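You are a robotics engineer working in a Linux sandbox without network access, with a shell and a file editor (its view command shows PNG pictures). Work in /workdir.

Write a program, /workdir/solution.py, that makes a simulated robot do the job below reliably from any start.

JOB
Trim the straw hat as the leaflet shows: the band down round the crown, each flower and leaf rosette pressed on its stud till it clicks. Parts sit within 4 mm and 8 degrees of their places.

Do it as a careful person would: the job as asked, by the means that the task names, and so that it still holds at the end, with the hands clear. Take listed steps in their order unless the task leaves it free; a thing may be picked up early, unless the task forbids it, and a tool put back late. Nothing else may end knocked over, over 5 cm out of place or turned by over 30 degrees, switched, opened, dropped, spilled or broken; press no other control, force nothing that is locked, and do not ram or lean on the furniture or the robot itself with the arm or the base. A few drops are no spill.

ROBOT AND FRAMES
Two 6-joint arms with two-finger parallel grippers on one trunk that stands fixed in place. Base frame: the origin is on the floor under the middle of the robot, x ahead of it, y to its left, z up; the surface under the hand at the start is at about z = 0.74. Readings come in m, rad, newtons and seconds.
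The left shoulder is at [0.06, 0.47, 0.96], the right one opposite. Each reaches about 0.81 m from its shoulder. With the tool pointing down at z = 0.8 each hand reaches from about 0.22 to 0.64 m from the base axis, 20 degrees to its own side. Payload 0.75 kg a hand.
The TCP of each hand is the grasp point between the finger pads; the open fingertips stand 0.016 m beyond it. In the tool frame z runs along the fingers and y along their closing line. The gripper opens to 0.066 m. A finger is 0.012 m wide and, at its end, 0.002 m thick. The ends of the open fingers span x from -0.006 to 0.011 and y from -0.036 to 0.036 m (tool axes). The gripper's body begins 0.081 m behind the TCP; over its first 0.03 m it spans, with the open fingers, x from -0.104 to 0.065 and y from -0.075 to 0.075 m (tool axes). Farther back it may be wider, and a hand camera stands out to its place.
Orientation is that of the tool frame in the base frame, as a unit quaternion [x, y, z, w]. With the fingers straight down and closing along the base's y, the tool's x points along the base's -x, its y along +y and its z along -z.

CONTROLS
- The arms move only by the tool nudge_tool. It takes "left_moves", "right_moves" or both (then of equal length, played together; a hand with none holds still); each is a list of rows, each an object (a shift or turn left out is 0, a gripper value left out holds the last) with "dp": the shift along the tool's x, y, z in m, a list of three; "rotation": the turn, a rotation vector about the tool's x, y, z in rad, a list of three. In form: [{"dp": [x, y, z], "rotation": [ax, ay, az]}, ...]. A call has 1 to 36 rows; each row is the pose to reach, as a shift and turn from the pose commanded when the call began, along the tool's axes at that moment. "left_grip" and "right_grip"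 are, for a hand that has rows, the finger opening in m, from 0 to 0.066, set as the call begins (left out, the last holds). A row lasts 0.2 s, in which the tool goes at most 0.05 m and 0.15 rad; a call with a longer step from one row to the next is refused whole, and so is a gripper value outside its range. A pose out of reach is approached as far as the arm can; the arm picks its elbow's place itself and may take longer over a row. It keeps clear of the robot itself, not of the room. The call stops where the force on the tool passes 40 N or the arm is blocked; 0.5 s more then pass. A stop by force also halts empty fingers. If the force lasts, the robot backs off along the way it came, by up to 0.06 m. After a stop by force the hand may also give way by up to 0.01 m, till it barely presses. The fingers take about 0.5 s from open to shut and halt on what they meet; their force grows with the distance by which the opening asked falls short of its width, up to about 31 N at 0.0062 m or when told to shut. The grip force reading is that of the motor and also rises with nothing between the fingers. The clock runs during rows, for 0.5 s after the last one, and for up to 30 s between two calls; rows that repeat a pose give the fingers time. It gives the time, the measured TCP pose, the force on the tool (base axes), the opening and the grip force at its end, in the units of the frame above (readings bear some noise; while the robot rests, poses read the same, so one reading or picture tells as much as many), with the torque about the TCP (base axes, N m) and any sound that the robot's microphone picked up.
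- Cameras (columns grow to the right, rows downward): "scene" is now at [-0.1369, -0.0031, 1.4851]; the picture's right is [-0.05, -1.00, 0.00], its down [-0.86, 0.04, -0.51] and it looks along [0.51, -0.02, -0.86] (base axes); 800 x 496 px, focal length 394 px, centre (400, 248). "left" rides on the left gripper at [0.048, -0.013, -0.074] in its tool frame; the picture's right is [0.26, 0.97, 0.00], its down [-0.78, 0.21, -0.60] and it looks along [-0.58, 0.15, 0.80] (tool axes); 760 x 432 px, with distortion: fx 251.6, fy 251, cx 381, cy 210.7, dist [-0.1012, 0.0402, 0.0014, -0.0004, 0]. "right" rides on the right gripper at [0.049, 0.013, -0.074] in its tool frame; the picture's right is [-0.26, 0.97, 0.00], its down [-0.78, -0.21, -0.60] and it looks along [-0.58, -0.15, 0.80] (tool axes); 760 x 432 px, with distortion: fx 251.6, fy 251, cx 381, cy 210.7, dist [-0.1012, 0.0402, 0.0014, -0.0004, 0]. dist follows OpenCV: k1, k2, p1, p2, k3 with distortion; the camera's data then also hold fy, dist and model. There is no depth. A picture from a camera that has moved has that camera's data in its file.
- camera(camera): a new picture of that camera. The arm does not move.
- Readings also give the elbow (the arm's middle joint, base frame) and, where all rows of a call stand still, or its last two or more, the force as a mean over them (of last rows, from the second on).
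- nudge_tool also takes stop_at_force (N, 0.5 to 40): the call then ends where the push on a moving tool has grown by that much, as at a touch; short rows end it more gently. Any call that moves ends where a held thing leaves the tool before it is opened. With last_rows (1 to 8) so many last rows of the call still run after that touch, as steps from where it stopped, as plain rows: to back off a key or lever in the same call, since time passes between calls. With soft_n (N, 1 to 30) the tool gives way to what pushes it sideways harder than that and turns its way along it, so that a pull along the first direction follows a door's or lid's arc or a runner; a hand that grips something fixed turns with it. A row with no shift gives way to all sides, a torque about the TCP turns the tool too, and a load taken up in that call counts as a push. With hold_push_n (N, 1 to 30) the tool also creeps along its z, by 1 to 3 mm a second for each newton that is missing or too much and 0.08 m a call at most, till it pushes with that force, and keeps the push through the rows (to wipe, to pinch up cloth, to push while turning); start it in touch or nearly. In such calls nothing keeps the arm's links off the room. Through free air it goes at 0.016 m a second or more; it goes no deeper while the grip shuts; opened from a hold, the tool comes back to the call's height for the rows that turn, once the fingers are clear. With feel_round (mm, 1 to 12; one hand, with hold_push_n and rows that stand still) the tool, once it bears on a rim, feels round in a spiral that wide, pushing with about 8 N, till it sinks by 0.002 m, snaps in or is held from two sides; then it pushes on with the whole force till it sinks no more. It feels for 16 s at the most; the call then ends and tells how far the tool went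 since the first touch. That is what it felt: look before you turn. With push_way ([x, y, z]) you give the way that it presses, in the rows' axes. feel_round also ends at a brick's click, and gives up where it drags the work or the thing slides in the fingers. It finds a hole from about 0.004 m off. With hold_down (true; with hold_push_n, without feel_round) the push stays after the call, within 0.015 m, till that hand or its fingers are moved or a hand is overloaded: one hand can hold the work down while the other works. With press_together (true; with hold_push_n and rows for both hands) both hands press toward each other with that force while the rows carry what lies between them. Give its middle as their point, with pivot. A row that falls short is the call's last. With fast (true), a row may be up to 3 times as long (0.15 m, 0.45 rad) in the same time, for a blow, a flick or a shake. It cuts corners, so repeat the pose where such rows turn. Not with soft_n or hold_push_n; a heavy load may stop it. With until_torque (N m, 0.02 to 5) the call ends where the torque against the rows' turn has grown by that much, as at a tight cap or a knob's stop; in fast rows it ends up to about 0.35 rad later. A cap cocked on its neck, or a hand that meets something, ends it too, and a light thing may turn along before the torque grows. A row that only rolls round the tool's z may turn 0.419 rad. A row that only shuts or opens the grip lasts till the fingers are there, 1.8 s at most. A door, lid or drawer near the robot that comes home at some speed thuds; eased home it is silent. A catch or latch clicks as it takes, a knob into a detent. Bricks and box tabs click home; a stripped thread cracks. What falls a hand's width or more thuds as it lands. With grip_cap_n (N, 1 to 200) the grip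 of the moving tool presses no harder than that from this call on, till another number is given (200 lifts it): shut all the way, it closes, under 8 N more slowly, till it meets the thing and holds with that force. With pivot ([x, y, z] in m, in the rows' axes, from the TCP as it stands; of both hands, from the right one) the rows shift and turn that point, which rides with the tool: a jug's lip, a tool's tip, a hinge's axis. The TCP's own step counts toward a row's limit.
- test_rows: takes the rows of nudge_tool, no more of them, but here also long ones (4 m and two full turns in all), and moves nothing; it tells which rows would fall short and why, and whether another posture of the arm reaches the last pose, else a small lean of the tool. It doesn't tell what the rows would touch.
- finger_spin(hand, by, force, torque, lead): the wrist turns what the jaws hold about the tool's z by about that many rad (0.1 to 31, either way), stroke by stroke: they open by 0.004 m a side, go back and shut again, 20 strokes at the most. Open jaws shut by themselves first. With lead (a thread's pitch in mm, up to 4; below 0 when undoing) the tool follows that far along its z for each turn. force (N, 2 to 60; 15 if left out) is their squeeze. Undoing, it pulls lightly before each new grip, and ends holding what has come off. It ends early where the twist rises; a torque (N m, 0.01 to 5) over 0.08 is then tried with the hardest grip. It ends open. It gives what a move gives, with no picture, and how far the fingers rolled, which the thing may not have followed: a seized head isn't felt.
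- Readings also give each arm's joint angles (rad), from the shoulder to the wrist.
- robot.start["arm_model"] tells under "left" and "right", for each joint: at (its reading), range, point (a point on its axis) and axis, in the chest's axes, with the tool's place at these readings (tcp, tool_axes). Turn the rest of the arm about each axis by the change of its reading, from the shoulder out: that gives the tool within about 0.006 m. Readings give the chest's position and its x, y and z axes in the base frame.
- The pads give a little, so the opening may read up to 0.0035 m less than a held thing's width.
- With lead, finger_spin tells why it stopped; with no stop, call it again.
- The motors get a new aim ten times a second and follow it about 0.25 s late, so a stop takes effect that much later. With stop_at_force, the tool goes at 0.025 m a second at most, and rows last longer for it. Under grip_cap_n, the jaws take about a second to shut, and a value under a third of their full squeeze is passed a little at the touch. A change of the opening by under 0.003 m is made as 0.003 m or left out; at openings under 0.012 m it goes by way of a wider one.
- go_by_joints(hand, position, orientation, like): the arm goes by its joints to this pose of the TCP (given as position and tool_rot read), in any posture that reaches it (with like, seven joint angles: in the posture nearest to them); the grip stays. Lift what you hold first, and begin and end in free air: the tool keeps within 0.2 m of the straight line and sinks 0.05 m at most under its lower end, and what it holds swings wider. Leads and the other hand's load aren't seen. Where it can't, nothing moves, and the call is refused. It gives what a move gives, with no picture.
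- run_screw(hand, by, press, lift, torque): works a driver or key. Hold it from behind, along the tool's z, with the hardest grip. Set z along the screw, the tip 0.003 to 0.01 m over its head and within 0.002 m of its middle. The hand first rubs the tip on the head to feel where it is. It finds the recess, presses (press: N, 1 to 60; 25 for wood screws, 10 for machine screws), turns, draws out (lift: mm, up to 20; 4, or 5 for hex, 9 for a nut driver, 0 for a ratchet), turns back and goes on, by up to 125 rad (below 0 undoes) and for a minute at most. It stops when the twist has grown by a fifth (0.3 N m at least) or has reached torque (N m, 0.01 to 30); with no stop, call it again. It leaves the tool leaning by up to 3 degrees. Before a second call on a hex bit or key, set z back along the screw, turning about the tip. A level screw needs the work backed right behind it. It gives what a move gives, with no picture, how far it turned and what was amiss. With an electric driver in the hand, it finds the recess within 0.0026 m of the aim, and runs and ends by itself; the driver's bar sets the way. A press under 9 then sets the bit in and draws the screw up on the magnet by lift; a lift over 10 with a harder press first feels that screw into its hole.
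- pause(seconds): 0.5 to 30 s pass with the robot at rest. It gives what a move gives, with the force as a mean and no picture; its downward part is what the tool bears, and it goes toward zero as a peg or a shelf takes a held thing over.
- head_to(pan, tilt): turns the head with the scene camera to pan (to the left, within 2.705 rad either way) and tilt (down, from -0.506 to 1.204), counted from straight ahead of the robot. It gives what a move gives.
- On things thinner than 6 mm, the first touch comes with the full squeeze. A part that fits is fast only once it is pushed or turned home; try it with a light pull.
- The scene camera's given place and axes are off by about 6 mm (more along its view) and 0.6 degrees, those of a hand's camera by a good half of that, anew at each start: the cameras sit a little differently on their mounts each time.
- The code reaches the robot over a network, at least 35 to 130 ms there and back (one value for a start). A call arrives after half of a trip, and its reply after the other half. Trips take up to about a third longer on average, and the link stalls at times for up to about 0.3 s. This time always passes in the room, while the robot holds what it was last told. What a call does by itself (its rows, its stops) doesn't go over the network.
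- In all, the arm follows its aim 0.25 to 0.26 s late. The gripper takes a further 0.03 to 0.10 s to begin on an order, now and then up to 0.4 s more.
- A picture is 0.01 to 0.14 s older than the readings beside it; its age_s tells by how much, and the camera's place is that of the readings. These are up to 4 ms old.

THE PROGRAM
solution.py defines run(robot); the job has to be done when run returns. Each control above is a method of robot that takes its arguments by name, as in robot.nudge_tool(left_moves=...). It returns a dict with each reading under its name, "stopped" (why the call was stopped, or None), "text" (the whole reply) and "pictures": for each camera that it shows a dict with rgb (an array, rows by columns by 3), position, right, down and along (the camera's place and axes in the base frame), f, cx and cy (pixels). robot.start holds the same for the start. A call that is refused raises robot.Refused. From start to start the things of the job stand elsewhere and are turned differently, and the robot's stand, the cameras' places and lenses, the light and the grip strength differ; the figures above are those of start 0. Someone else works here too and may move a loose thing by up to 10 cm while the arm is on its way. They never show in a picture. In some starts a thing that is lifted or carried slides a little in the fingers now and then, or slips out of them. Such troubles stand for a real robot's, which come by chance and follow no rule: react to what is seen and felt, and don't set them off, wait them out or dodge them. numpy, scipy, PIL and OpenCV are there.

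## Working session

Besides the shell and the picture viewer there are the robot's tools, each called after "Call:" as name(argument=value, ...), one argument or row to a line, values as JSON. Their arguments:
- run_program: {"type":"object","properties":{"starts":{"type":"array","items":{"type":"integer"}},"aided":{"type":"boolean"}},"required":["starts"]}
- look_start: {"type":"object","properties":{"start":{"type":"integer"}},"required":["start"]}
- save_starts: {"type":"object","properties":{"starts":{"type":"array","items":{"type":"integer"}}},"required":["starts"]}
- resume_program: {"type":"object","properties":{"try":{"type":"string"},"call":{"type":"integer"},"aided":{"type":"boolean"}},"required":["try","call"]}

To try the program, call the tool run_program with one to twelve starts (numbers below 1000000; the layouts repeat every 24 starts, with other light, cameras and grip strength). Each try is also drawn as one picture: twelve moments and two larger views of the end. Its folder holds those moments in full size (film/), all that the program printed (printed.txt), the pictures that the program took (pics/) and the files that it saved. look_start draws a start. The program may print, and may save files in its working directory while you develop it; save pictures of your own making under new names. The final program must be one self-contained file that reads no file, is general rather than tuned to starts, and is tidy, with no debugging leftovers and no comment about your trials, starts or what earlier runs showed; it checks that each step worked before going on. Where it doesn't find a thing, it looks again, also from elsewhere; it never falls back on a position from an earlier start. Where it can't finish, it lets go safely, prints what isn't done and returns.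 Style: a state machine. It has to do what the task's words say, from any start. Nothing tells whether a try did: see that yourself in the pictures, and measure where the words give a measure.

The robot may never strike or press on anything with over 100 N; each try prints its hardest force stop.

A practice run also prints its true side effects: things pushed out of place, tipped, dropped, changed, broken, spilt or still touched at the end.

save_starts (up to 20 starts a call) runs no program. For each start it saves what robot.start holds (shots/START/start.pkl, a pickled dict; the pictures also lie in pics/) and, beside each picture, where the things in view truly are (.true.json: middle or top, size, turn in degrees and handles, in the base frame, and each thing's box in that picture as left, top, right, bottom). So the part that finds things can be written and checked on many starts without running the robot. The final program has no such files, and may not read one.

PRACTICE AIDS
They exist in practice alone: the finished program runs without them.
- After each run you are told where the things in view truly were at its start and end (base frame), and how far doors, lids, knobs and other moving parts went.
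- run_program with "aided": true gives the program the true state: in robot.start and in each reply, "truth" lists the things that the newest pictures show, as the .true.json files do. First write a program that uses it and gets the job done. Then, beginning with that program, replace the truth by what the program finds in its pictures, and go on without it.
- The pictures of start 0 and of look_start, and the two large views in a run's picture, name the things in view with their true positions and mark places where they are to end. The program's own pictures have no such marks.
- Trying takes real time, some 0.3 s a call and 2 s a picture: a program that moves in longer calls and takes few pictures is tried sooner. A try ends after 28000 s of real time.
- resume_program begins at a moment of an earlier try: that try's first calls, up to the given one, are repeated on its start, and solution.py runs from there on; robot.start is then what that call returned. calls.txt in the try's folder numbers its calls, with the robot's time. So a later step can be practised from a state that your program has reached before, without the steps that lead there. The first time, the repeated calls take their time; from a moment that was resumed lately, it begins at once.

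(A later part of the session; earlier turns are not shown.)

```bash
cd /workdir; cat dev/src/f_job.py; cat dev/src/x_debug.py
```

```text
# ---------------------------------------------------------------- the job

Move = namedtuple("Move", "merit arm flower lean stud")   # no stud: onto the crown, to be taken anew
BAND_HOME = BRIM_HEIGHT + BAND_HEIGHT / 2


class Job:
    """The state machine. Each state is a method that returns the next one."""

    def __init__(self, robot):
        self.robot = robot
        self.arms = [Arm(robot, "left"), Arm(robot, "right")]
        self.table = Table()
        self.band, self.band_on = None, False
        self.seated, self.tries = set(), Counter()
        self.arm = self.move = self.foot = None
        self.calibrated = False

    def run(self):
        state = self.prepare
        while state is not None:
            try:
                state = state()
            except (Trouble, self.robot.Refused) as trouble:
                print(f"{state.__name__}: {trouble}")
                state = None if state == self.finish else self.recover
        self.report()

    def may_try(self, what, limit):
        self.tries[what] += 1
        return self.tries[what] <= limit

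    def use(self, arm):
        """Gives the table to one arm; the other waits at the side."""
        self.other(arm).park()
        self.arm = arm
        return arm

    def other(self, arm):
        return self.arms[1 - self.arms.index(arm)]

    def open_studs(self):
        return [stud for stud in KIND_ON if stud not in self.seated]

    # ---- looking

    def look_from(self, arm, place, axes):
        self.use(arm).travel(place, axes, grip=WIDE_OPEN)
        arm.grip(WIDE_OPEN, 1)
        return arm.look()

    def overview(self, arm):
        """Pictures of an arm's side of the table; each new survey takes them from elsewhere."""
        aside = (0.28, 0.16, 0.40)[self.tries["survey"] % 3]
        poses = [(above([x, arm.side * aside], 0.2), tool_axes(-arm.side * 0.26, lean))
                 for x, lean in ((0.27, 0.0), (0.36, 0.1), (0.45, 0.2), (0.5, 0.45))]
        return [self.look_from(arm, *pose) for pose in poses if arm.posture(*pose) is not None]

    def hat_pictures(self, arm, count):
        return [self.look_from(arm, stance.place, stance.axes)
                for stance in list(self.table.hat_views(arm))[:count]]

    def read_hat(self, views):
        """Takes the hat's pose, and the flowers, from views; looks round the hat until it is sure."""
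        table = self.table
        for count in (4, 5, 6):
            guess = spot_hat(views) if views else table.hat
            middle = None if guess is None or not views else centre_hat(views, guess)
            if middle is not None:
                table.hat[:2] = middle
            views = [view for arm in (self.arm, self.other(self.arm)) for view in self.hat_pictures(arm, count)]
            guess = spot_hat(views)
            middle = None if guess is None else centre_hat(views, guess)
            if middle is None:
                continue
            table.flowers = [flower for flower in table.flowers
                             if min(apart(flower.spot, middle), apart(flower.spot, table.hat)) > BRIM_RADIUS]
            table.hat[:2] = middle
            for view in views:
                table.note(view)
            direction = hat_direction(views, middle, table.flowers)
            if direction is not None:
                table.hat[2] = direction
                return views
        raise Trouble("the hat and its studs were not found")

    def take_stock(self, views):
        table = self.table
        table.leaflet, table.flowers = find_leaflet(views, table.hat), []
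        for view in views:
            table.note(view)
        if not self.band_on:
            self.band = find_band(views, table.hat)

    def follow_hat(self, view):
        """Makes sure that the hat is still about where it was."""
        middle = centre_hat([view], self.table.hat)
        require(middle is None or apart(middle, self.table.hat) < 0.012, "the hat has moved")
        if middle is not None:
            self.table.hat[:2] = middle

    # ---- states: getting to know the table

    def prepare(self):
        for arm in self.arms:
            for x in (0.35, 0.42, 0.28):
                arm.travel(above([x, arm.side * 0.42], 0.23), FINGERS_DOWN, grip=WIDE_OPEN)
                if arm.find_mount():
                    break
        return self.calibrate_arms

    def calibrate_arms(self):
        table, sightings, close = self.table, [], []
        wide = [view for arm in self.arms for view in self.overview(arm)]
        middle = spot_hat(wide)
        require(middle is not None, "the hat was not found")
        table.hat = np.r_[middle, 0.0]
        for arm in self.arms[::-1]:
            for number, stance in zip(range(6), table.hat_views(arm)):
                close.append(self.look_from(arm, stance.place, stance.axes))
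                seen = sighting(close[-1], table.hat, (0.03, 0.1) if number < 2 else (0.008, 0.03))
                sightings += [seen] * (seen is not None)
                calibrate(self.arms, sightings, table.hat)

        def placed(views):
            return [view.picture["arm"].view(view.picture) for view in views]

        self.take_stock(placed(wide + close))
        direction = hat_direction(placed(close), table.hat[:2], table.flowers)
        require(direction is not None, "the hat's studs were not found")
        table.hat[2] = direction
        sightings = [sighting(view, table.hat, (0.005, 0.02), list(KIND_ON)) for view in placed(close)]
        agreeing = calibrate(self.arms, [seen for seen in sightings if seen is not None], table.hat)
        require(len(agreeing) >= len(close) - 2, "the pictures of the hat disagree")
        self.take_stock(placed(wide + close))
        self.calibrated = True
        return self.choose

    def survey(self):
        self.tries["survey"] += 1
        views = [view for arm in self.arms for view in self.overview(arm)]
        self.take_stock(views + self.read_hat(views))
        return self.choose

    # ---- states: deciding

    def choose(self):
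        if not self.band_on and self.may_try("band", 6):
            return self.survey if self.band is None else self.fetch_band
        studs = [stud for stud in self.open_studs() if self.tries[KIND_ON[stud]] < 12]
        if not studs:
            return self.inspect
        awkward = any(max(merit_of(self.table.stud_stance(arm, stud, lean))
                          for arm in self.arms for lean in STUD_LEANS) < -1.0 for stud in studs)
        if awkward and self.may_try("turn", 14):
            return self.turn_hat
        kind = KIND_ON[studs[0]]
        self.tries[kind] += 1
        self.move = self.best_move(kind, [stud for stud in studs if stud in kind.studs])
        return self.survey if self.move is None else self.fetch_flower

    def best_move(self, kind, studs):
        """Which arm takes which loose flower of a kind where; None if there is none to take."""
        table, moves = self.table, []
        loose = [flower for flower in table.flowers if flower.kind is kind
                 and all(apart(flower.spot, stud_point(table.hat, stud)) > 0.02 for stud in self.seated)]
        seats = {(arm, lean, stud): merit_of(table.stud_stance(arm, stud, lean)) - abs(lean - STUD_LEANS[0])
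                 for arm in self.arms for lean in STUD_LEANS for stud in studs}
        for flower in loose:
            on_crown = flower.spot[2] > TABLE + CROWN_HEIGHT / 2
            for arm in self.arms:
                for lean in LEANS:
                    merit = merit_of(table.flower_stance(arm, kind, flower.spot, lean))
                    if merit > -np.inf:
                        merit += 2 * (apart(flower.spot, table.hat) < BRIM_RADIUS) + 5 * on_crown
                        moves += [Move(merit + seats.get((arm, lean, stud), -np.inf), arm, flower, lean, stud)
                                  for stud in studs]
                        if not on_crown and self.crown_stance(arm, kind, lean) is not None:
                            detour = 1.2 + abs(lean - STUD_LEANS[0])
                            moves.append(Move(merit + max(seats.values()) - detour, arm, flower, lean, None))
        return max((move for move in moves if move.merit > -np.inf), key=lambda move: move.merit, default=None)

    def crown_stance(self, arm, kind, lean, point=None):
        """The pose for setting a flower down on the crown, where either hand can take it."""
        middle = above(self.table.hat, CROWN_HEIGHT)
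        spots = [middle + 0.04 * heading(np.pi - arm.side * angle) for angle in (0.0, 0.8)]
        stances = (self.table.flower_stance(arm, kind, spot, lean, point) for spot in spots)
        return next((stance for stance in stances if stance is not None), None)

    # ---- states: the band

    def fetch_band(self):
        table, home = self.table, above(self.table.hat, CROWN_HEIGHT - 0.006)
        options = [(merit_of(table.band_stance(arm, self.band[:3], lean), table.band_stance(arm, home, lean)) - lean,
                    number, lean) for number, arm in enumerate(self.arms) for lean in (0.0, 0.3, 0.5)]
        merit, number, self.band_lean = max(options)
        if merit == -np.inf:
            return self.turn_hat
        arm = self.use(self.arms[number])
        for _ in range(3):
            stance = table.band_stance(arm, self.band[:3], self.band_lean)
            require(stance is not None, "there is no room to take the band")
            view = self.look_from(arm, stance.place + 0.07 * UP, stance.axes)
            table.note(view)
            before, self.band = self.band, fit_band([view], table.hat, self.band, np.diag([0.015, 0.015, 0.002, 0.03, 0.03]))
            require(self.band is not None, "the band is not where it was")
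            if apart(before, self.band) < 0.008:
                break
        grasp = stance.place + self.band[:3] - before[:3]
        grasp[2] += np.cross(np.r_[self.band[3:], 0.0], grasp - self.band[:3])[2]
        require(arm.move(grasp + 0.03 * UP, stance.axes, grip=0.03) and arm.move(grasp, stance.axes, step=0.006),
                "the fingers met something at the band")
        arm.settle(grasp, stance.axes)
        arm.grip(0.0, 6)
        arm.move(above(grasp, 0.15), stance.axes, step=0.012)
        return self.lower_band

    def held_band(self, views):
        arm = self.arm
        place, axes = arm.pose()
        middle = place + axes @ (FINGERTIP + [0.0, arm.side * BAND_RADIUS, 0.0]) - 0.004 * UP
        pose = fit_band(views, self.table.hat, np.r_[middle, 0, 0], np.diag([0.008, 0.008, 0.006, 0.06, 0.06]))
        require(pose is not None, "the band is not in the fingers")
        return pose

    def lower_band(self):
        arm, helper, table = self.arm, self.other(self.arm), self.table
        stance = table.band_stance(arm, above(table.hat, CROWN_HEIGHT - 0.006), self.band_lean)
        arm.travel(above(stance.place, 0.15), stance.axes)
        lookout = best_stance(helper, np.zeros(3), above(table.hat + [0.0, helper.side * 0.24, 0.0], 0.15),
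                              fan(-helper.side * np.pi / 2, 0.5), 0.5, WIDE_OPEN, table.clearance())
        if lookout is not None:
            helper.travel(lookout.place, lookout.axes)
        views = [arm.look()] + [helper.look()] * (lookout is not None)
        band = self.held_band(views)
        middle = centre_hat(views, table.hat)
        require(middle is not None and apart(middle, table.hat) < 0.02, "the hat has moved")
        table.hat[:2] = middle

        place, axes = arm.pose()
        level = expm(-np.r_[band[3:], 0.0])
        release = above(middle, CROWN_HEIGHT - 0.006) + level @ (place - band[:3])
        arm.move(release + 0.03 * UP, level @ axes, step=0.008)
        arm.settle(release + 0.03 * UP, level @ axes)
        arm.move(release, level @ axes, step=0.004)
        arm.grip(0.012, 5)
        arm.rise()
        return self.check_band

    def check_band(self):
        table = self.table
        views = [view for arm in (self.other(self.arm), self.arm) for view in self.hat_pictures(arm, 2)]
        middle = centre_hat(views, table.hat)
        require(middle is not None and apart(middle, table.hat) < 0.02, "the hat has moved")
        table.hat[:2] = middle
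        band = fit_band(views, table.hat, np.r_[above(middle, BAND_HOME + 0.01), 0, 0],
                        np.diag([0.001, 0.001, 0.02, 0.08, 0.08]))
        require(band is not None and apart(band, middle) < 0.008, "the band is not round the crown")
        self.band = band
        self.band_on = band[2] - TABLE < BAND_HOME + 0.003 and np.linalg.norm(band[3:]) < 0.06
        return self.choose if self.band_on or not self.may_try("push", 5) else self.push_band

    def push_band(self):
        raise Trouble("the band is not down")

    # ---- states: turning the hat

    def turn_hat(self):
        table = self.table
        stroke = table.best_stroke(self.arms, self.open_studs())
        if stroke is None:
            self.tries["turn"] += 100
            return self.choose
        arm, stud, path = stroke
        hover = table.pin_stance(arm, table.hat, stud, 0.03)
        self.use(arm).travel(above(hover.place, TRAVEL_HEIGHT), hover.axes, grip=0.024)
        self.follow_hat(arm.look())
        arm.move(hover.place, hover.axes)
        pin = stud_point(table.hat, stud)
        seen = find_stud(arm.look(), pin, 0.012)
        require(seen is not None, "the stud to pull on is not there")
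        grasp = table.pin_stance(arm, table.hat + np.r_[(seen - pin)[:2], 0.0], stud, 0.0065)
        arm.move(grasp.place, grasp.axes, step=0.004)
        arm.settle(grasp.place, grasp.axes, 0.001)
        arm.grip(0.0, 8)
        if arm.gap > 0.002:
            stances = [table.pin_stance(arm, hat, stud, 0.0075) for hat in path]
            arm.follow([(stance.place, stance.axes) for stance in stances if stance is not None])
            table.hat = path[-1]
        arm.grip(0.024)
        self.read_hat([])
        return self.choose

    # ---- states: a flower

    def fetch_flower(self):
        table, (_, arm, flower, lean, _) = self.table, self.move
        kind, opening = flower.kind, flower.kind.width + 0.018
        self.use(arm)
        for _ in range(3):
            stance = table.flower_stance(arm, kind, flower.spot, lean)
            require(stance is not None, f"there is no room to take the {kind.name}")
            arm.travel(stance.place + 0.048 * UP, stance.axes, grip=opening)
            table.forget(flower.spot)
            near = [seen for seen in table.note(arm.look()) if seen.kind is kind and apart(seen.spot, flower.spot) < 0.03]
            if not near:
                return self.choose
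            shift, flower = near[0].spot - flower.spot, near[0]
            if np.linalg.norm(shift) < 0.01:
                break
        grasp = stance.place + shift
        require(arm.move(grasp + 0.03 * UP, stance.axes, step=0.008) and arm.move(grasp, stance.axes, step=0.006),
                f"the fingers met something at the {kind.name}")
        arm.settle(grasp, stance.axes)
        arm.grip(0.0, 6)
        require(arm.gap > 0.7 * kind.width, f"the {kind.name} is not well in the fingers")
        table.forget(flower.spot)
        self.foot = foot_in_hand(lean)
        arm.move(grasp + 0.06 * UP, stance.axes, step=0.012)
        seen = self.check_hold(arm.look(), 0.01)
        return self.seat_flower if seen and self.move.stud is not None else self.set_down

    def check_hold(self, view, doubt):
        """Makes sure that the flower is still held, and measures where its foot is. Tells if it shows."""
        arm = self.arm
        if arm.gap < 0.01:
            self.foot = None
            raise Trouble(f"the {self.move.flower.kind.name} slipped out")
        foot = find_foot(view, arm.locate(self.foot), 0.008, doubt)
        if foot is not None:
            place, axes = arm.pose()
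            self.foot = axes.T @ (foot - place)
        return foot is not None

    def let_go(self):
        arm = self.arm
        arm.relax()
        arm.grip(arm.gap + 0.012, 3)
        self.foot = None
        arm.move(arm.pose()[0] + 0.06 * UP, step=0.01)

    def set_down(self):
        arm, table, kind = self.arm, self.table, self.move.flower.kind
        stance = self.crown_stance(arm, kind, self.move.lean, self.foot)
        require(stance is not None, "the crown is out of reach")
        arm.travel(stance.place + 0.04 * UP, stance.axes)
        view = arm.look()
        self.check_hold(view, 0.002)
        self.follow_hat(view)
        arm.move(stance.place + 0.012 * UP, stance.axes, step=0.008)
        arm.touch_down(self.foot, above(arm.locate(self.foot), CROWN_HEIGHT + 0.002), 0.006)
        table.flowers.append(Flower(kind, above(arm.locate(self.foot), CROWN_HEIGHT), 1.0))
        self.let_go()
        return self.choose

    def seat_flower(self):
        arm, table, index = self.arm, self.table, self.move.stud
        stance = table.stud_stance(arm, index, self.move.lean, self.foot)
        if stance is None:
            return self.set_down
        axes = stance.axes
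        arm.travel(above(stance.place, TRAVEL_HEIGHT), axes)
        view = arm.look()
        self.check_hold(view, 0.002)
        self.follow_hat(view)
        clicks = arm.clicks
        for aside in ((0, 0), (0, 0), (0.0015, 0), (-0.0015, 0), (0, 0.0015), (0, -0.0015)):
            stud = stud_point(table.hat, index)
            if arm.adrift:
                arm.travel(above(stud, 0.04) - axes @ self.foot, axes)
            arm.move(above(stud, 0.031) - axes @ self.foot, axes, step=0.015)
            arm.move(above(stud, 0.026) - axes @ self.foot, axes, step=0.002)
            view = arm.look()
            seen = find_stud(view, stud, 0.008)
            if not self.check_hold(view, 0.0005):
                break
            require(seen is not None, "the stud is not where it was")
            table.hat[:2] += (seen - stud)[:2]
            arm.touch_down(self.foot, above(seen + axes @ np.r_[aside, 0.0], PIN_HEIGHT), 0.009)
            if arm.clicks > clicks or arm.locate(self.foot)[2] - TABLE < PIN_HEIGHT - 0.0025:
                if arm.clicks == clicks:
                    arm.press(self.foot, 30)
                self.let_go()
                table.flowers.append(Flower(self.move.flower.kind, stud_point(table.hat, index, BRIM_HEIGHT), 1.0))
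                if arm.clicks == clicks:
                    return self.press_top
                self.seated.add(index)
                return self.choose
        return self.set_down

    def press_top(self):
        raise Trouble("no click")

    # ---- states: ending

    def inspect(self):
        table = self.table
        self.read_hat([])
        for index in sorted(self.seated):
            flower = table.flower_on(index)
            if flower is None or flower.kind is not KIND_ON[index]:
                print("not seen", index)
        return self.finish

    def recover(self):
        progress = self.band_on + len(self.seated)
        if not self.may_try(("recovery", progress), 6):
            return self.finish
        if self.foot is not None and self.may_try(("set down", self.tries["survey"]), 1):
            return self.set_down
        for arm in self.arms:
            if arm.gap < 0.06:
                arm.relax()
                arm.grip(arm.gap + 0.012)
        self.foot = None
        if self.calibrated:
            return self.survey
        self.tries["survey"] += 1
        return self.prepare if self.may_try("calibration", 4) else self.finish

    def finish(self):
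        for arm in self.arms:
            arm.park()

    def report(self):
        missing = ["the band"] * (not self.band_on) + [f"the {KIND_ON[stud].name} on stud {stud}" for stud in self.open_studs()]
        print("Not done: " + ", ".join(missing) if missing else "The hat is trimmed.")


def run(robot):
    Job(robot).run()


import pickle, time, traceback, zlib
np.set_printoptions(precision=1, suppress=True, linewidth=220)
LOG = []; TRUTH = {}; OUT = open('out.txt', 'w'); JOB = []
NAMES = {'red hat rose': RED, 'pink hat rose': PINK, 'white blossom': WHITE, 'blue anemone': BLUE, 'leaf rosette': LEAF}
def say(*a): _print(*a, file=OUT, flush=True)
_print = print
def print(*a): say('!!!!', *a); _print(*a)
class Proxy:
    def __init__(s, r): s.r = r; s.start = r.start; s.Refused = r.Refused; s.t = 0; s.calls = 0; s.truth = r.start.get('truth') or []; s.note(s.truth)
    def note(s, T):
        for t in T:
            if t['name'] in ('straw hat', 'blue hat band') or (t['name'] == 'leaflet' and abs(t['centre'][1]) < 0.4): TRUTH[t['name']] = t
    def __getattr__(s, n):
        def call(**k):
            s.calls += 1; rep = getattr(s.r, n)(**k); s.t = rep.get('t', s.t)
            if n == 'camera': s.truth = rep.get('truth') or []; s.note(s.truth)
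            else:
                extra = [l for l in rep['text'].split('\n') if l and not l.startswith(('t:', 'left_', 'right_', 'chest', 'head', 'left joints', 'right joints'))]
                if extra or rep['stopped']: say('      ..', s.calls, n, rep['stopped'], [e[:150] for e in extra], np.array(rep['left_force']), np.array(rep['right_force']))
            return rep
        return call
def near_truth(arm, at, kind=None):
    c = [t for t in arm.robot.truth if t['name'] in NAMES and (kind is None or NAMES[t['name']] is kind)]
    return min(c, key=lambda t: np.linalg.norm(np.array(t['centre']) - at)) if c else None
_look = Arm.look
def look(self):
    v = _look(self); p, R = self.pose()
    pic = {k: x for k, x in v.picture.items() if k not in ('arm', 'rgb', 'fingers')}
    pic['png'] = cv2.imencode('.webp', v.rgb.round().clip(0, 255).astype(np.uint8), [cv2.IMWRITE_WEBP_QUALITY, 101])[1]
    LOG.append(dict(tag=JOB[0].tag, h=self.hand, picture=pic, axes=v.axes, place=v.place, p=p, R=R, gap=self.gap, truth=self.robot.truth, mount=(self.mount.axes, self.mount.place), hat=None if JOB[0].table.hat is None else JOB[0].table.hat.copy(), foot=JOB[0].foot, call=self.robot.calls))
    return v
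Arm.look = look
def wrap_state(name):
    f = getattr(Job, name)
    def g(self):
        self.tag = name
        if name != 'choose': say(f't={self.robot.t:.0f} call={self.robot.calls} pic={len(LOG)}', name, *(([self.move.arm.hand, self.move.flower.kind.name, self.move.flower.spot * 1000, 'lean', self.move.lean, 'stud', self.move.stud, 'merit %.1f' % self.move.merit]) if name == 'fetch_flower' else []))
        r = f(self); T = self.table
        if name in ('calibrate_arms', 'survey', 'turn_hat', 'inspect'):
            h = TRUTH.get('straw hat'); say('   hat', T.hat[:2] * 1000, np.degrees(T.hat[2]).round(1) % 360, 'true', h and (h['centre'][:2], (h['yaw'] - 90) % 360))
        if name in ('calibrate_arms', 'survey'):
            l = TRUTH.get('leaflet'); b = TRUTH.get('blue hat band')
            say('   leaflet', None if T.leaflet is None else T.leaflet * [1000, 1000, 57.3], l and (l['centre'][0] - 0.0965, l['centre'][1], l['yaw'] + 90), 'band', None if self.band is None else self.band * [1e3, 1e3, 1e3, 57, 57], b and b['centre'])
            say('   flowers', len(T.flowers), *[f"{f.kind.name[:3]}{(f.spot * 1000).round().astype(int)}" for f in T.flowers])
        if name == 'check_band': b = TRUTH.get('blue hat band'); say('   band', self.band * [1e3, 1e3, 1e3, 57, 57], b and (b['centre'], b['tilt']))
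        return r
    g.__name__ = name; setattr(Job, name, g)
for n in 'prepare calibrate_arms survey choose fetch_band lower_band check_band push_band turn_hat fetch_flower set_down seat_flower press_top inspect recover finish right_flower'.split():
    if hasattr(Job, n): wrap_state(n)
_hold = Job.check_hold
def check_hold(self, view, doubt):
    a = self.arm; before = self.foot; r = _hold(self, view, doubt); p, R = a.pose(); t = near_truth(a, p, self.move.flower.kind)
    free = find_foot(view, a.locate(self.foot), 0.004, 0.01); W = tool_axes(0, self.move.lean); n = foot_in_hand(self.move.lean)
    say('   hold', len(LOG) - 1, r, 'gap', a.gap, 'foot-nom', W @ (self.foot - n) * 1000, 'free', None if free is None else W @ (R.T @ (free - p) - n) * 1000, 'true', t and (W @ (R.T @ (np.array(t['centre']) - self.move.flower.kind.height / 2 * UP - p) - n) * 1000, t['tilt'])); return r
Job.check_hold = check_hold
_td = Arm.touch_down
def touch_down(self, point, target, depth):
    c = self.clicks; t = self.robot.t; _td(self, point, target, depth); say('   touch', (self.locate(point) - above(target, 0)) * 1000, 'push %.1f' % self.push(point), 'F', self.force, 'click' * (self.clicks - c), 'dt %.0f' % (self.robot.t - t), np.degrees(self.angles).round())
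Arm.touch_down = touch_down
_press = Arm.press
def press(self, point, force):
    c = self.clicks; _press(self, point, force); say('   press h %.1f' % ((self.locate(point)[2] - TABLE) * 1000), 'push %.1f' % self.push(point), 'F', self.force, 'click' * (self.clicks - c), self.gap)
Arm.press = press
_cal = calibrate
def calibrate(arms, sightings, hat):
    r = _cal(arms, sightings, hat)
    if len(sightings) > 9 or len(r) < len(sightings): say('   cal', len(r), len(sightings), hat[:2] * 1000)
    return r
_hb = Job.held_band
def held_band(self, views):
    r = _hb(self, views); b = TRUTH.get('blue hat band'); say('   held band', r * [1e3, 1e3, 1e3, 57, 57], b and (b['centre'], b['tilt'])); return r
Job.held_band = held_band
_bs = Table.best_stroke
def best_stroke(self, *a):
    r = _bs(self, *a); say('   stroke', r and (r[0].hand, r[1], r[2][-1] * [1000, 1000, 57.3])); return r
Table.best_stroke = best_stroke
def run(robot):
    job = Job(Proxy(robot)); JOB.append(job); job.tag = ''
    try: job.run()
    except Exception: say(traceback.format_exc()); raise
    finally: pickle.dump(LOG, open('log.pkl', 'wb')); say('END t=%.0f' % job.robot.t, dict((getattr(k, 'name', k), v) for k, v in job.tries.items()))
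```

```bash
cd /workdir; cat dev/src/c_arm.py; cat dev/src/b2_things.py
```

```text
# ---------------------------------------------------------------- the arms

JOINTS = [0, 1, 3, 4, 5, 6]
# Expected errors of an arm's model: joint zeros, shift of its base, shift and turn of its
# tool, tilt of its base.
MODEL_DOUBT = np.r_[np.radians([1.2, 1.0, 1.0, 3, 3, 4]), [0.007, 0.007, 0.003], [0.0008] * 3,
                    [0.004] * 3, [0.011] * 2]
STIFFNESS = np.array([250.0, 300.0, 250.0, 70.0, 80.0, 30.0])   # N m per rad
CREEP_STEP = np.array([0.001, 0.001, 0.0015, 0.003, 0.003, 0.01])   # rad per row
SHOULDER, WRIST = np.array([0, 1, 0, 0, 0, 0]), np.array([0, 0, 0, 1, 1, 0])
TRAVEL_HEIGHT, WIDE_OPEN = 0.135, 0.066


class Chain:
    """An arm's kinematics as its readings tell them."""

    def __init__(self, start, hand):
        model, chest = start["arm_model"][hand], np.array(start["chest position"])
        self.rest = np.array(model["at"])[JOINTS]
        self.limits = np.array(model["range"])[JOINTS]
        self.points = np.array(model["point"])[JOINTS] + chest
        self.ways = unit(np.array(model["axis"])[JOINTS])
        self.tcp = np.array(model["tcp"]) + chest
        self.axes = orthonormal(np.array(model["tool_axes"]).T)
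        self.shoulder = self.points[1]
        self.hand_length = (self.tcp - self.points[4]) @ self.axes[:, 2]

    def forward(self, angles):
        """The tool's place, axes and Jacobian."""
        turn, shift, points, ways = np.eye(3), np.zeros(3), [], []
        for point, way, step in zip(self.points, self.ways,
                                    expm(self.ways * (angles - self.rest)[:, None])):
            points.append(turn @ point + shift)
            ways.append(turn @ way)
            shift = shift + turn @ (point - step @ point)
            turn = turn @ step
        place, ways = turn @ self.tcp + shift, np.array(ways)
        return place, turn @ self.axes, np.vstack([np.cross(ways, place - np.array(points)).T, ways.T])

    def inverse(self, place, axes, angles):
        """The joint angles for a pose, near the given ones; None where it is out of reach."""
        angles = np.array(angles, float)
        for _ in range(40):
            at, turned, jacobian = self.forward(angles)
            error = np.r_[place - at, logm(axes @ turned.T)]
            if np.abs(error).max() < 1e-6:
                return angles
            step = np.linalg.solve(jacobian.T @ jacobian + 1e-6 * np.eye(6), jacobian.T @ error)
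            angles += step * min(1.0, 0.4 / np.abs(step).max())
            angles[2] = max(angles[2], 0.03)
        return None

    def corrected(self, angles, errors):
        """The tool's true pose at these readings, and how it changes with the model's errors."""
        place, axes, jacobian = self.forward(angles + errors[:6])
        tilt = expm(np.r_[errors[15:], 0.0])
        place, axes = tilt @ (place - self.shoulder), tilt @ axes
        slope = np.zeros((6, 17))
        slope[:, :6], slope[:3, 6:9], slope[:3, 9:12], slope[3:, 12:15] = jacobian, np.eye(3), axes, axes
        slope[:, 15:] = np.c_[np.cross(np.eye(3)[:2], place), np.eye(3)[:2]].T
        return place + self.shoulder + errors[6:9] + axes @ errors[9:12], axes @ expm(errors[12:15]), slope

    def readings_for(self, place, axes, errors, near):
        """The joint readings at which the tool truly has this pose; None out of reach."""
        axes = axes @ expm(-errors[12:15])
        untilt = expm(np.r_[-errors[15:], 0.0])
        place = untilt @ (place - self.shoulder - errors[6:9] - axes @ errors[9:12]) + self.shoulder
        angles = self.inverse(place, untilt @ axes, near + errors[:6])
        return None if angles is None else angles - errors[:6]

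    def lag(self, angles):
        """How far each joint sags from its command, and how far friction holds it back."""
        _, axes, jacobian = self.forward(angles)
        lever = -(jacobian[2] + np.cross(jacobian[3:].T, -0.1 * axes[:, 2])[:, 2])
        sag = lever * np.radians([0.0, 2.4, 1.1, 4.0, 4.0, 0.0])
        friction = np.radians([0.2, 0.15, 0.35, 0.15, 0.15, 0.1])
        friction[1] += np.radians(1.45) * abs(lever[1])
        return sag, friction


class Arm:
    """One arm with its gripper and camera. Poses given to it and by it are true ones."""

    def __init__(self, robot, hand):
        self.robot, self.hand = robot, hand
        self.side = 1 if hand == "left" else -1
        self.chain = Chain(robot.start, hand)
        self.errors = np.zeros(len(MODEL_DOUBT))
        self.clicks = 0
        self.take(robot.start)
        self.command = self.angles - self.chain.lag(self.angles)[0]
        self.extra_sag = np.zeros(6)
        self.adrift = True
        self.mount = self.given_mount = self.gains = None

    # ---- readings

    def take(self, reply):
        def reading(name):
            return np.array(reply[f"{self.hand}_{name}"], float)
        self.reply = reply
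        self.clicks += "snap" in reply.get("text", "")
        self.read_pose = reading("position"), Rotation.from_quat(reading("tool_rot")).as_matrix()
        self.angles = reading("joint angles")[JOINTS]
        self.gap, self.force = float(reading("finger_gap")), reading("force")
        place, axes, jacobian = self.chain.forward(self.angles)
        weights = np.repeat([1 / 0.0002, 1 / 0.0008], 3)
        error = np.r_[self.read_pose[0] - place, logm(self.read_pose[1] @ axes.T)] * weights
        slope = jacobian * weights[:, None]
        self.angles += np.linalg.solve(slope.T @ slope + np.eye(6) / 0.0008 ** 2, slope.T @ error)

    def pose(self):
        return self.chain.corrected(self.angles, self.errors)[:2]

    def locate(self, point):
        """Where a point of the tool frame is."""
        place, axes = self.pose()
        return place + axes @ point

    def slope(self, point):
        """How a point of the tool frame moves with each joint."""
        _, axes, jacobian = self.chain.forward(self.angles + self.errors[:6])
        return jacobian[:3] + np.cross(jacobian[3:].T, axes @ point).T

    def angles_for(self, place, axes, near=None):
        return self.chain.readings_for(place, axes, self.errors, self.angles if near is None else near)

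    def posture(self, place, axes):
        """The joint angles for a pose with the elbow up and the wrist bent; None if there are none."""
        wrist = place - self.chain.hand_length * axes[:, 2] - self.chain.shoulder
        if np.linalg.norm(wrist) > 0.615:
            return None
        swing = bearing(wrist)
        guess = np.array([swing, 0.6, 1.1, 0.0, 1.3, wrap(swing - bearing(-axes[:, 0]))])
        guess[[0, 5]] *= -self.side
        angles = self.angles_for(place, axes, guess)
        if angles is None or angles[2] < 0.25 or angles[4] < 0.2 or abs(angles[3]) > 2.0:
            return None
        angles[5] = wrap(angles[5])
        low, high = self.chain.limits.T
        return angles if np.all((angles > low + 0.07) & (angles < high - 0.07)) else None

    # ---- moving

    def send(self, commands, grip=None, **options):
        """Plays commands, given as joint angles, as rows. Tells whether they all ran."""
        steps, previous = [], self.command
        for command in commands:
            (start, frame, _), (end, axes, _) = self.chain.forward(previous), self.chain.forward(command)
            count = int(1 + max(np.linalg.norm(end - start) / 0.04, np.linalg.norm(logm(frame.T @ axes)) / 0.125))
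            steps += [previous + (command - previous) * (n + 1) / count for n in range(count)]
            previous = command
        if grip is not None:
            options[f"{self.hand}_grip"] = float(np.clip(grip, 0.0, WIDE_OPEN))
        for first in range(0, len(steps), 36):
            origin, frame, _ = self.chain.forward(self.command)
            poses = [self.chain.forward(step) for step in steps[first:first + 36]]
            options[f"{self.hand}_moves"] = [
                {"dp": (frame.T @ (place - origin)).tolist(), "rotation": logm(frame.T @ axes).tolist()}
                for place, axes, _ in poses]
            self.take(self.robot.nudge_tool(**options))
            self.command = steps[first:first + 36][-1]
            if self.reply["stopped"] or np.abs(self.play()[0]).max() > 0.2:
                self.command, self.adrift = self.angles, True
                return False
        return True

    def anchor(self):
        """Makes sure of the commanded pose, which rows count from, by naming it in full."""
        command = self.led(self.angles, np.zeros(6))
        place, axes, _ = self.chain.forward(command)
        self.take(self.robot.go_by_joints(hand=self.hand, position=place.tolist(),
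                                          orientation=Rotation.from_matrix(axes).as_quat().tolist(),
                                          like=np.insert(self.angles, 2, 0.0).tolist()))
        self.command, self.adrift = command, False

    def led(self, angles, way):
        """The command that brings the joints to these angles when they move this way (-1 to 1)."""
        sag, friction = self.chain.lag(angles)
        return angles - sag - self.extra_sag + way * friction

    def swing(self, target, grip=None):
        """Turns all joints evenly to these angles."""
        count = int(2 + np.max(np.abs(target - self.angles) / [0.06, 0.06, 0.08, 0.14, 0.12, 0.2]))
        shares = (1 - np.cos(np.pi * np.arange(1, count + 1) / count)) / 2
        way = 0.6 * np.clip((target - self.angles) / 0.02, -1, 1)
        commands = [self.led(self.angles + (target - self.angles) * share, way) for share in shares]
        return self.send(commands + commands[-1:], grip)

    def follow(self, poses, grip=None, **options):
        """Goes through poses that lie close together, leading each joint by its sag and friction."""
        angles, commands = self.angles, []
        for place, axes in poses:
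            previous, angles = angles, self.angles_for(place, axes, angles)
            if angles is None:
                return False
            commands.append(self.led(angles, 0.9 * np.clip((angles - previous) / 0.001, -1, 1)))
        return self.send(commands + commands[-1:], grip, **options)

    def move(self, place, axes=None, grip=None, step=0.02, **options):
        """Goes along the straight line to a pose and slows down near it."""
        origin, frame = self.pose()
        turn = np.zeros(3) if axes is None else logm(frame.T @ axes)
        count = int(2 + 1.5 * max(np.linalg.norm(place - origin) / step, np.linalg.norm(turn) / 0.1))
        shares = np.sin(np.pi / 2 * np.arange(1, count + 1) / count)
        return self.follow([(origin + (place - origin) * share, frame @ expm(turn * share))
                            for share in shares], grip, **options)

    def play(self):
        """How far each joint's command leads it, and how far it must lead to turn it."""
        sag, friction = self.chain.lag(self.angles)
        return self.command + sag + self.extra_sag - self.angles, friction

    def creep(self, change, free=True):
        """Turns joints slowly by a little, after taking up the play of their friction.

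        In free air it learns from the joints that turned how far they sag.
        """
        before, way = self.angles, np.sign(change)
        lead, friction = self.play()
        start = self.command + way * np.clip(0.7 * friction - lead * way, 0, None)
        count = int(1 + min(np.max(np.abs(change) / CREEP_STEP), 20))
        commands = [start + change * n / count for n in range(1, count + 1)]
        done = self.send(commands + commands[-1:])
        if done and free:
            turned = (self.angles - before) * way > 0.0005
            self.extra_sag -= 0.3 * turned * np.clip(self.play()[0] - way * friction, -0.006, 0.006)
        return done

    def relax(self):
        """Takes the push out of the joints where they stand."""
        command = self.led(self.angles, np.zeros(6))
        count = int(1 + min(np.max(np.abs(command - self.command)) / 0.02, 6))
        return self.send([self.command + (command - self.command) * n / count for n in range(1, count + 1)])

    def settle(self, place, axes, tolerance=0.0012):
        """Works the tool onto a pose nearby, against the joints' friction. Gives what is left."""
        target = self.angles_for(place, axes)
        for _ in range(6):
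            at, turned = self.pose()
            if target is None or (np.linalg.norm(place - at) < tolerance
                                  and np.linalg.norm(logm(axes @ turned.T)) < 0.015):
                break
            change = target - self.angles
            self.creep(np.where(np.abs(change) > CREEP_STEP * 0.8, change, 0.0))
        return np.linalg.norm(place - self.pose()[0])

    def grip(self, opening, rows=4):
        return self.send([self.command] * rows, opening)

    # ---- seeing

    def find_mount(self):
        """Measures how the camera sits on the gripper, and its colour cast, over the table."""
        view = View(self.robot.camera(camera=self.hand)["pictures"][self.hand])
        place, axes = self.read_pose
        self.gains = colour_gains(view)
        self.given_mount = View(view.picture, axes.T @ view.axes, axes.T @ (view.place - place))
        self.mount, share = fit_camera_mount(self.given_mount, self.gap)
        return share > 0.6

    def look(self):
        picture = self.robot.camera(camera=self.hand)["pictures"][self.hand]
        given = View(picture)
        axes = given.axes @ self.given_mount.axes.T
        angles = self.chain.inverse(given.place - axes @ self.given_mount.place, axes, self.angles)
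        if angles is not None:
            self.angles = angles
        return self.view(dict(picture, rgb=picture["rgb"] * self.gains, arm=self, angles=self.angles,
                              fingers=finger_mask(self.mount, self.gap)))

    def view(self, picture):
        """One of this arm's pictures, placed by the model as it is now."""
        place, axes, _ = self.chain.corrected(picture["angles"], self.errors)
        return View(picture, axes @ self.mount.axes, place + axes @ self.mount.place)

    # ---- going places

    def rise(self):
        if self.pose()[0][2] < TABLE + TRAVEL_HEIGHT - 0.015:
            self.move(above(self.pose()[0], TRAVEL_HEIGHT))

    def travel(self, place, axes, grip=None):
        """Goes up, across and down to a pose, drawn in on the way to pass what stands far out."""
        self.rise()
        if self.adrift:
            self.anchor()
        target = self.posture(above(place, max(TRAVEL_HEIGHT, place[2] - TABLE)), axes)
        require(target is not None, "a pose is out of reach")
        middle, turned, _ = self.chain.forward((self.angles + target) / 2)
        outward = (middle - self.chain.shoulder) * [1, 1, 0]
        stops = [target]
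        if abs(target[0] - self.angles[0]) > 0.2 and np.linalg.norm(outward) > 0.5:
            height = max(TRAVEL_HEIGHT + 0.02, middle[2] - TABLE)
            stops.insert(0, self.posture(above(self.chain.shoulder + 0.48 * unit(outward), height),
                                         tool_axes(bearing(-turned[:, 0]))))
        require(all(self.swing(stop, grip) for stop in stops if stop is not None) and self.move(place, axes),
                f"the {self.hand} arm was stopped on its way")

    def park(self):
        place = np.array([0.35, self.side * 0.5, TABLE + 0.23])
        if np.linalg.norm(self.pose()[0] - place) > 0.05 or self.adrift:
            self.travel(place, FINGERS_DOWN, grip=WIDE_OPEN)

    # ---- touching

    def wrist_turns(self, point, target):
        """The turns of shoulder, forearm and wrist that bring a point of the tool to a target."""
        change = np.zeros(6)
        change[[1, 3, 4]] = np.linalg.solve(self.slope(point)[:, [1, 3, 4]], target - self.locate(point))
        return change

    def aim(self, point, target):
        """Sets the wrist so that the shoulder alone will carry a point of the tool through a target."""
        for _ in range(6):
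            change = self.wrist_turns(point, target) * WRIST
            change[np.linalg.norm(self.slope(point), axis=0) * np.abs(change) < 0.0003] = 0.0
            if np.linalg.norm(self.slope(point) @ change) < 0.0007:
                break
            self.creep(0.85 * change)

    def push(self, point):
        """The force with which the shoulder bears down on a point of the tool, beyond its friction."""
        lever = -self.slope(point)[2, 1]
        lead, friction = self.play()
        return (lead[1] * np.sign(lever) - friction[1]) * STIFFNESS[1] / abs(lever)

    def touch_down(self, point, target, depth):
        """Takes a point of the tool through a target below it and on down, until it rests on something."""
        clicks = self.clicks
        self.creep(self.wrist_turns(point, target + 0.007 * UP))
        self.creep(self.wrist_turns(point, target + 0.0035 * UP))
        self.aim(point, target)
        for _ in range(int(8 + depth / 0.001)):
            at = self.locate(point)
            change = self.wrist_turns(point, at - 0.0015 * UP) * SHOULDER
            if at[2] < target[2] - 0.002:
                change += 0.7 * self.wrist_turns(point, above(target, at[2] - TABLE)) * WRIST
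            if (not self.creep(change, free=False) or self.push(point) > 4.5 or self.clicks > clicks
                    or self.locate(point)[2] < target[2] - depth):
                break

    def press(self, point, force):
        """Bears down on a point of the tool, by up to this force, until something clicks."""
        clicks = self.clicks
        for _ in range(int(force / 2.0)):
            change = self.slope(point).T @ (-2.0 * UP) / STIFFNESS
            if (not self.send([self.command + change * share for share in (0.5, 1, 1)])
                    or self.clicks > clicks or np.linalg.norm(self.force) > 34):
                break


Sighting = namedtuple("Sighting", "arm angles offset axes weight")


def sighting(view, hat, doubt, free_studs=()):
    """The pose of a hand camera, counted from the hat's middle, as the hat shows it; or None."""
    fit = fit_hat(view, hat, doubt, free_studs)
    if fit is None:
        return None
    placed, information = fit
    noise = np.diag(np.repeat([0.0003, 0.0015], 3) ** 2)
    return Sighting(view.picture["arm"], view.picture["angles"], placed.place - above(hat, 0.0), placed.axes,
                    np.linalg.inv(np.linalg.inv(information + np.eye(6)) + noise))


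def calibrate(arms, sightings, hat):
    """Refits the arms' models and the hat's middle to the sightings. Gives those that agree."""
    size = len(MODEL_DOUBT)
    prior = np.diag(1 / np.r_[MODEL_DOUBT, MODEL_DOUBT, 1.0, 1.0] ** 2)
    for limit in (np.inf, 400, 40, 40):
        curvature, pull, agreeing = prior.copy(), -prior @ np.r_[arms[0].errors, arms[1].errors, 0, 0], []
        for seen in sightings:
            arm, first = seen.arm, size * arms.index(seen.arm)
            place, axes, own = arm.chain.corrected(seen.angles, arm.errors)
            lever = axes @ arm.mount.place
            own[:3] += np.cross(own[3:].T, lever).T
            slope = np.zeros((6, 2 * size + 2))
            slope[:, first:first + size], slope[:2, -2:] = own, -np.eye(2)
            error = np.r_[above(hat, 0.0) + seen.offset - place - lever, logm(seen.axes @ (axes @ arm.mount.axes).T)]
            misfit = error @ seen.weight @ error / limit
            agreeing += [seen] * bool(misfit < 1)
            curvature += slope.T @ seen.weight @ slope / (1 + misfit ** 2)
            pull += slope.T @ seen.weight @ error / (1 + misfit ** 2)
        change = np.linalg.solve(curvature, pull)
        for arm, part in zip(arms, change[:-2].reshape(2, size)):
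            arm.errors = arm.errors + part
        hat[:2] += change[-2:]
    return agreeing


# ---------------------------------------------------------------- the things on the table

Flower = namedtuple("Flower", "kind spot doubt")


def find_flowers(view, hat):
    """The flowers that a view shows whole, each with the spot that it stands on."""
    red, blue = view.tints()
    pale = (blue < -0.055) & (blue > -0.36) & (np.abs(red - 0.06) < 0.08)
    masks = {PINK: (red > 0.35) & (blue > -0.2), LEAF: (red < -0.15) & (blue < -0.25),
             BLUE: blue - red > 0.33, WHITE: pale}
    flowers = []
    for kind, mask in masks.items():
        mask = cv2.morphologyEx(mask.astype(np.uint8), cv2.MORPH_OPEN, np.ones((3, 3)))
        mask = cv2.morphologyEx(mask, cv2.MORPH_CLOSE, np.ones((5, 5)))
        for contour in cv2.findContours(mask, cv2.RETR_EXTERNAL, cv2.CHAIN_APPROX_NONE)[0]:
            if len(contour) < 40 or view.shows(contour[:, 0]).mean() < 0.9:
                continue
            hull = cv2.convexHull(contour)
            inside = cv2.fillConvexPoly(np.zeros_like(mask), hull, 1) > 0
            colour = view.rgb[inside & (mask > 0)].mean(0)
            if mask[inside].mean() < 0.45 or (kind is WHITE and blue[inside].min() > -0.4):
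                continue
            flower = measure_flower(view, hat, RED if colour[0] > 2.7 * colour[1] else kind, hull[:, 0])
            if flower is not None:
                flowers.append(flower)
    return flowers


def measure_flower(view, hat, kind, outline):
    """The flower that has this outline in a view; None if its size or shape is wrong."""
    rays = view.local_rays(outline) @ view.axes.T
    sight = unit(rays.mean(0))
    side = unit(np.cross(view.axes[:, 1], sight))
    frame = np.c_[side, np.cross(sight, side)]
    shape = cv2.moments((1000 * rays @ frame / (rays @ sight)[:, None]).astype(np.float32))
    if shape["m00"] < 100 or sight[2] > -0.4:
        return None
    sight = unit(sight + frame @ [shape["m10"], shape["m01"]] / shape["m00"] / 1000)
    for floor, radius in ((CROWN_HEIGHT, CROWN_RADIUS - 0.01), (BRIM_HEIGHT, BRIM_RADIUS), (0.0, np.inf)):
        distance = (TABLE + floor + kind.middle - view.place[2]) / sight[2]
        spot = above(view.place + distance * sight, floor)
        if apart(spot, hat) < radius:
            break
    spread = np.linalg.eigvalsh([[shape["mu20"], shape["mu11"]], [shape["mu11"], shape["mu02"]]])
    narrow, wide = 4 * np.sqrt(np.abs(spread) / shape["m00"]) / 1000 * distance / kind.width
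    if narrow < 0.5 or not 0.72 < wide < 1.3:
        return None
    return Flower(kind, spot, distance / -sight[2])


def band_wall(poses):
    """Sections through the wall of bands in these poses (middle, tilt about x and y)."""
    wall = np.array([radius * heading(angle) + height * UP for angle in np.arange(36) * np.pi / 18
                     for radius in (BAND_RADIUS - 0.001, BAND_RADIUS + 0.001)
                     for height in np.array([-0.48, 0.0, 0.48]) * BAND_HEIGHT])
    turns = expm(np.c_[poses[:, 3:], np.zeros(len(poses))])
    return (poses[:, None, :3] + wall @ turns.transpose(0, 2, 1)).reshape(len(poses), 36, 6, 3)


def band_match(view, blue, hat, points):
    """For each band: the sum of blue on its wall and beside it, and how many points are seen."""
    pixels, free = view.project(points), ~behind_crown(view, hat, points)
    middles = pixels.mean(2, keepdims=True)
    across = unit(np.roll(middles, 1, 1) - np.roll(middles, -1, 1))[..., ::-1] * [1, -1]
    extent = np.sum((pixels - middles) * across, -1)
    beside = middles + across * np.stack([extent.min(2) - 4, extent.max(2) + 4], 2)[..., None]
    seen, seen_beside = view.shows(pixels) & free, view.shows(beside) & free.all(2, keepdims=True)
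    return np.array([np.sum(sample(blue, pixels) * seen, (1, 2)),
                     np.sum(sample(blue, beside) * seen_beside, (1, 2)), seen.sum((1, 2))])


def blueness(view):
    red, blue = view.tints(0.8)
    return np.clip((blue - red - 0.04) / 0.1, 0, 1)


def fit_band(views, hat, pose, ways):
    """Fits the band's pose (middle, tilt about x and y) to the blue in the views.

    The rows of ways are the likely changes of the given pose. Gives None without a good fit.
    """
    blues = [blueness(view) for view in views]
    mean, spread = np.zeros(len(ways)), np.ones(len(ways))
    chance = np.random.default_rng(0)
    for _ in range(16):
        changes = mean + spread * chance.standard_normal((300, len(ways)))
        points = band_wall(pose + changes @ ways)
        on, beside, seen = sum(band_match(view, blue, hat, points) for view, blue in zip(views, blues))
        best = np.argsort(on - 0.7 * seen - 1.5 * beside - 0.3 * np.sum(changes ** 2, 1))[-30:]
        mean, spread = changes[best].mean(0), 0.3 * spread + 0.7 * changes[best].std(0)
    return pose + mean @ ways if np.mean((on - 2 * beside)[best]) > 0.5 * max(seen[best].mean(), 50) else None


def find_band(views, hat):
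    """Looks all over the table for a blue ring. Gives its pose, or None."""
    ring = 8 * disc(BAND_RADIUS + 0.006) - 8 * disc(BAND_RADIUS - 0.006) - disc(BAND_RADIUS + 0.03)
    for height in (0.016, 0.045, 0.085):
        blue = table_plan(views, [view.marks(blueness(view) > 0.5) for view in views], height)
        middle = peak(cv2.filter2D(np.maximum(blue, 0), -1, ring), height)
        pose = fit_band(views, hat, np.r_[middle, 0, 0], np.diag([0.015, 0.015, 0.012, 0.12, 0.12]))
        if pose is not None:
            return pose
    return None


def find_leaflet(views, hat):
    """Finds the leaflet behind the hat by its long lower edge: (x, y, direction of its back) or None."""
    edges = []
    for view in views:
        light = np.log(cv2.GaussianBlur(view.rgb.mean(2), (0, 0), 0.8) + 10)
        level = view.plan(above(PLAN_MIDDLE, 0.0), PLAN_HALF, PLAN_STEP, np.where(view.picture["fingers"], 0, light))
        level[level < 4.0] = np.nan
        edges.append(np.clip(np.roll(level, -2, 1) - np.roll(level, 2, 1), -0.25, 0.25))
    edge = np.nansum(edges, 0) / (np.isfinite(edges).sum(0) + 0.5)
    x = PLAN_MIDDLE[0] - PLAN_HALF + PLAN_STEP * np.arange(edge.shape[1])
    best, leaflet = 0.05, None
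    for turn in np.radians(np.arange(-15, 15.1, 1.5)):
        line = np.zeros((101, 101), np.float32)
        end = np.round(LEAFLET_WIDTH / 2 / PLAN_STEP * heading(turn + np.pi / 2)[:2]).astype(int)
        cv2.line(line, (50 - end).tolist(), (50 + end).tolist(), 1.0)
        score = cv2.filter2D(edge, -1, line / line.sum()) * ((x > hat[0] + 0.1) & (x < 0.8))
        if score.max() > best:
            best, leaflet = score.max(), np.r_[peak(score, 0.0)[:2], turn]
    return leaflet
```

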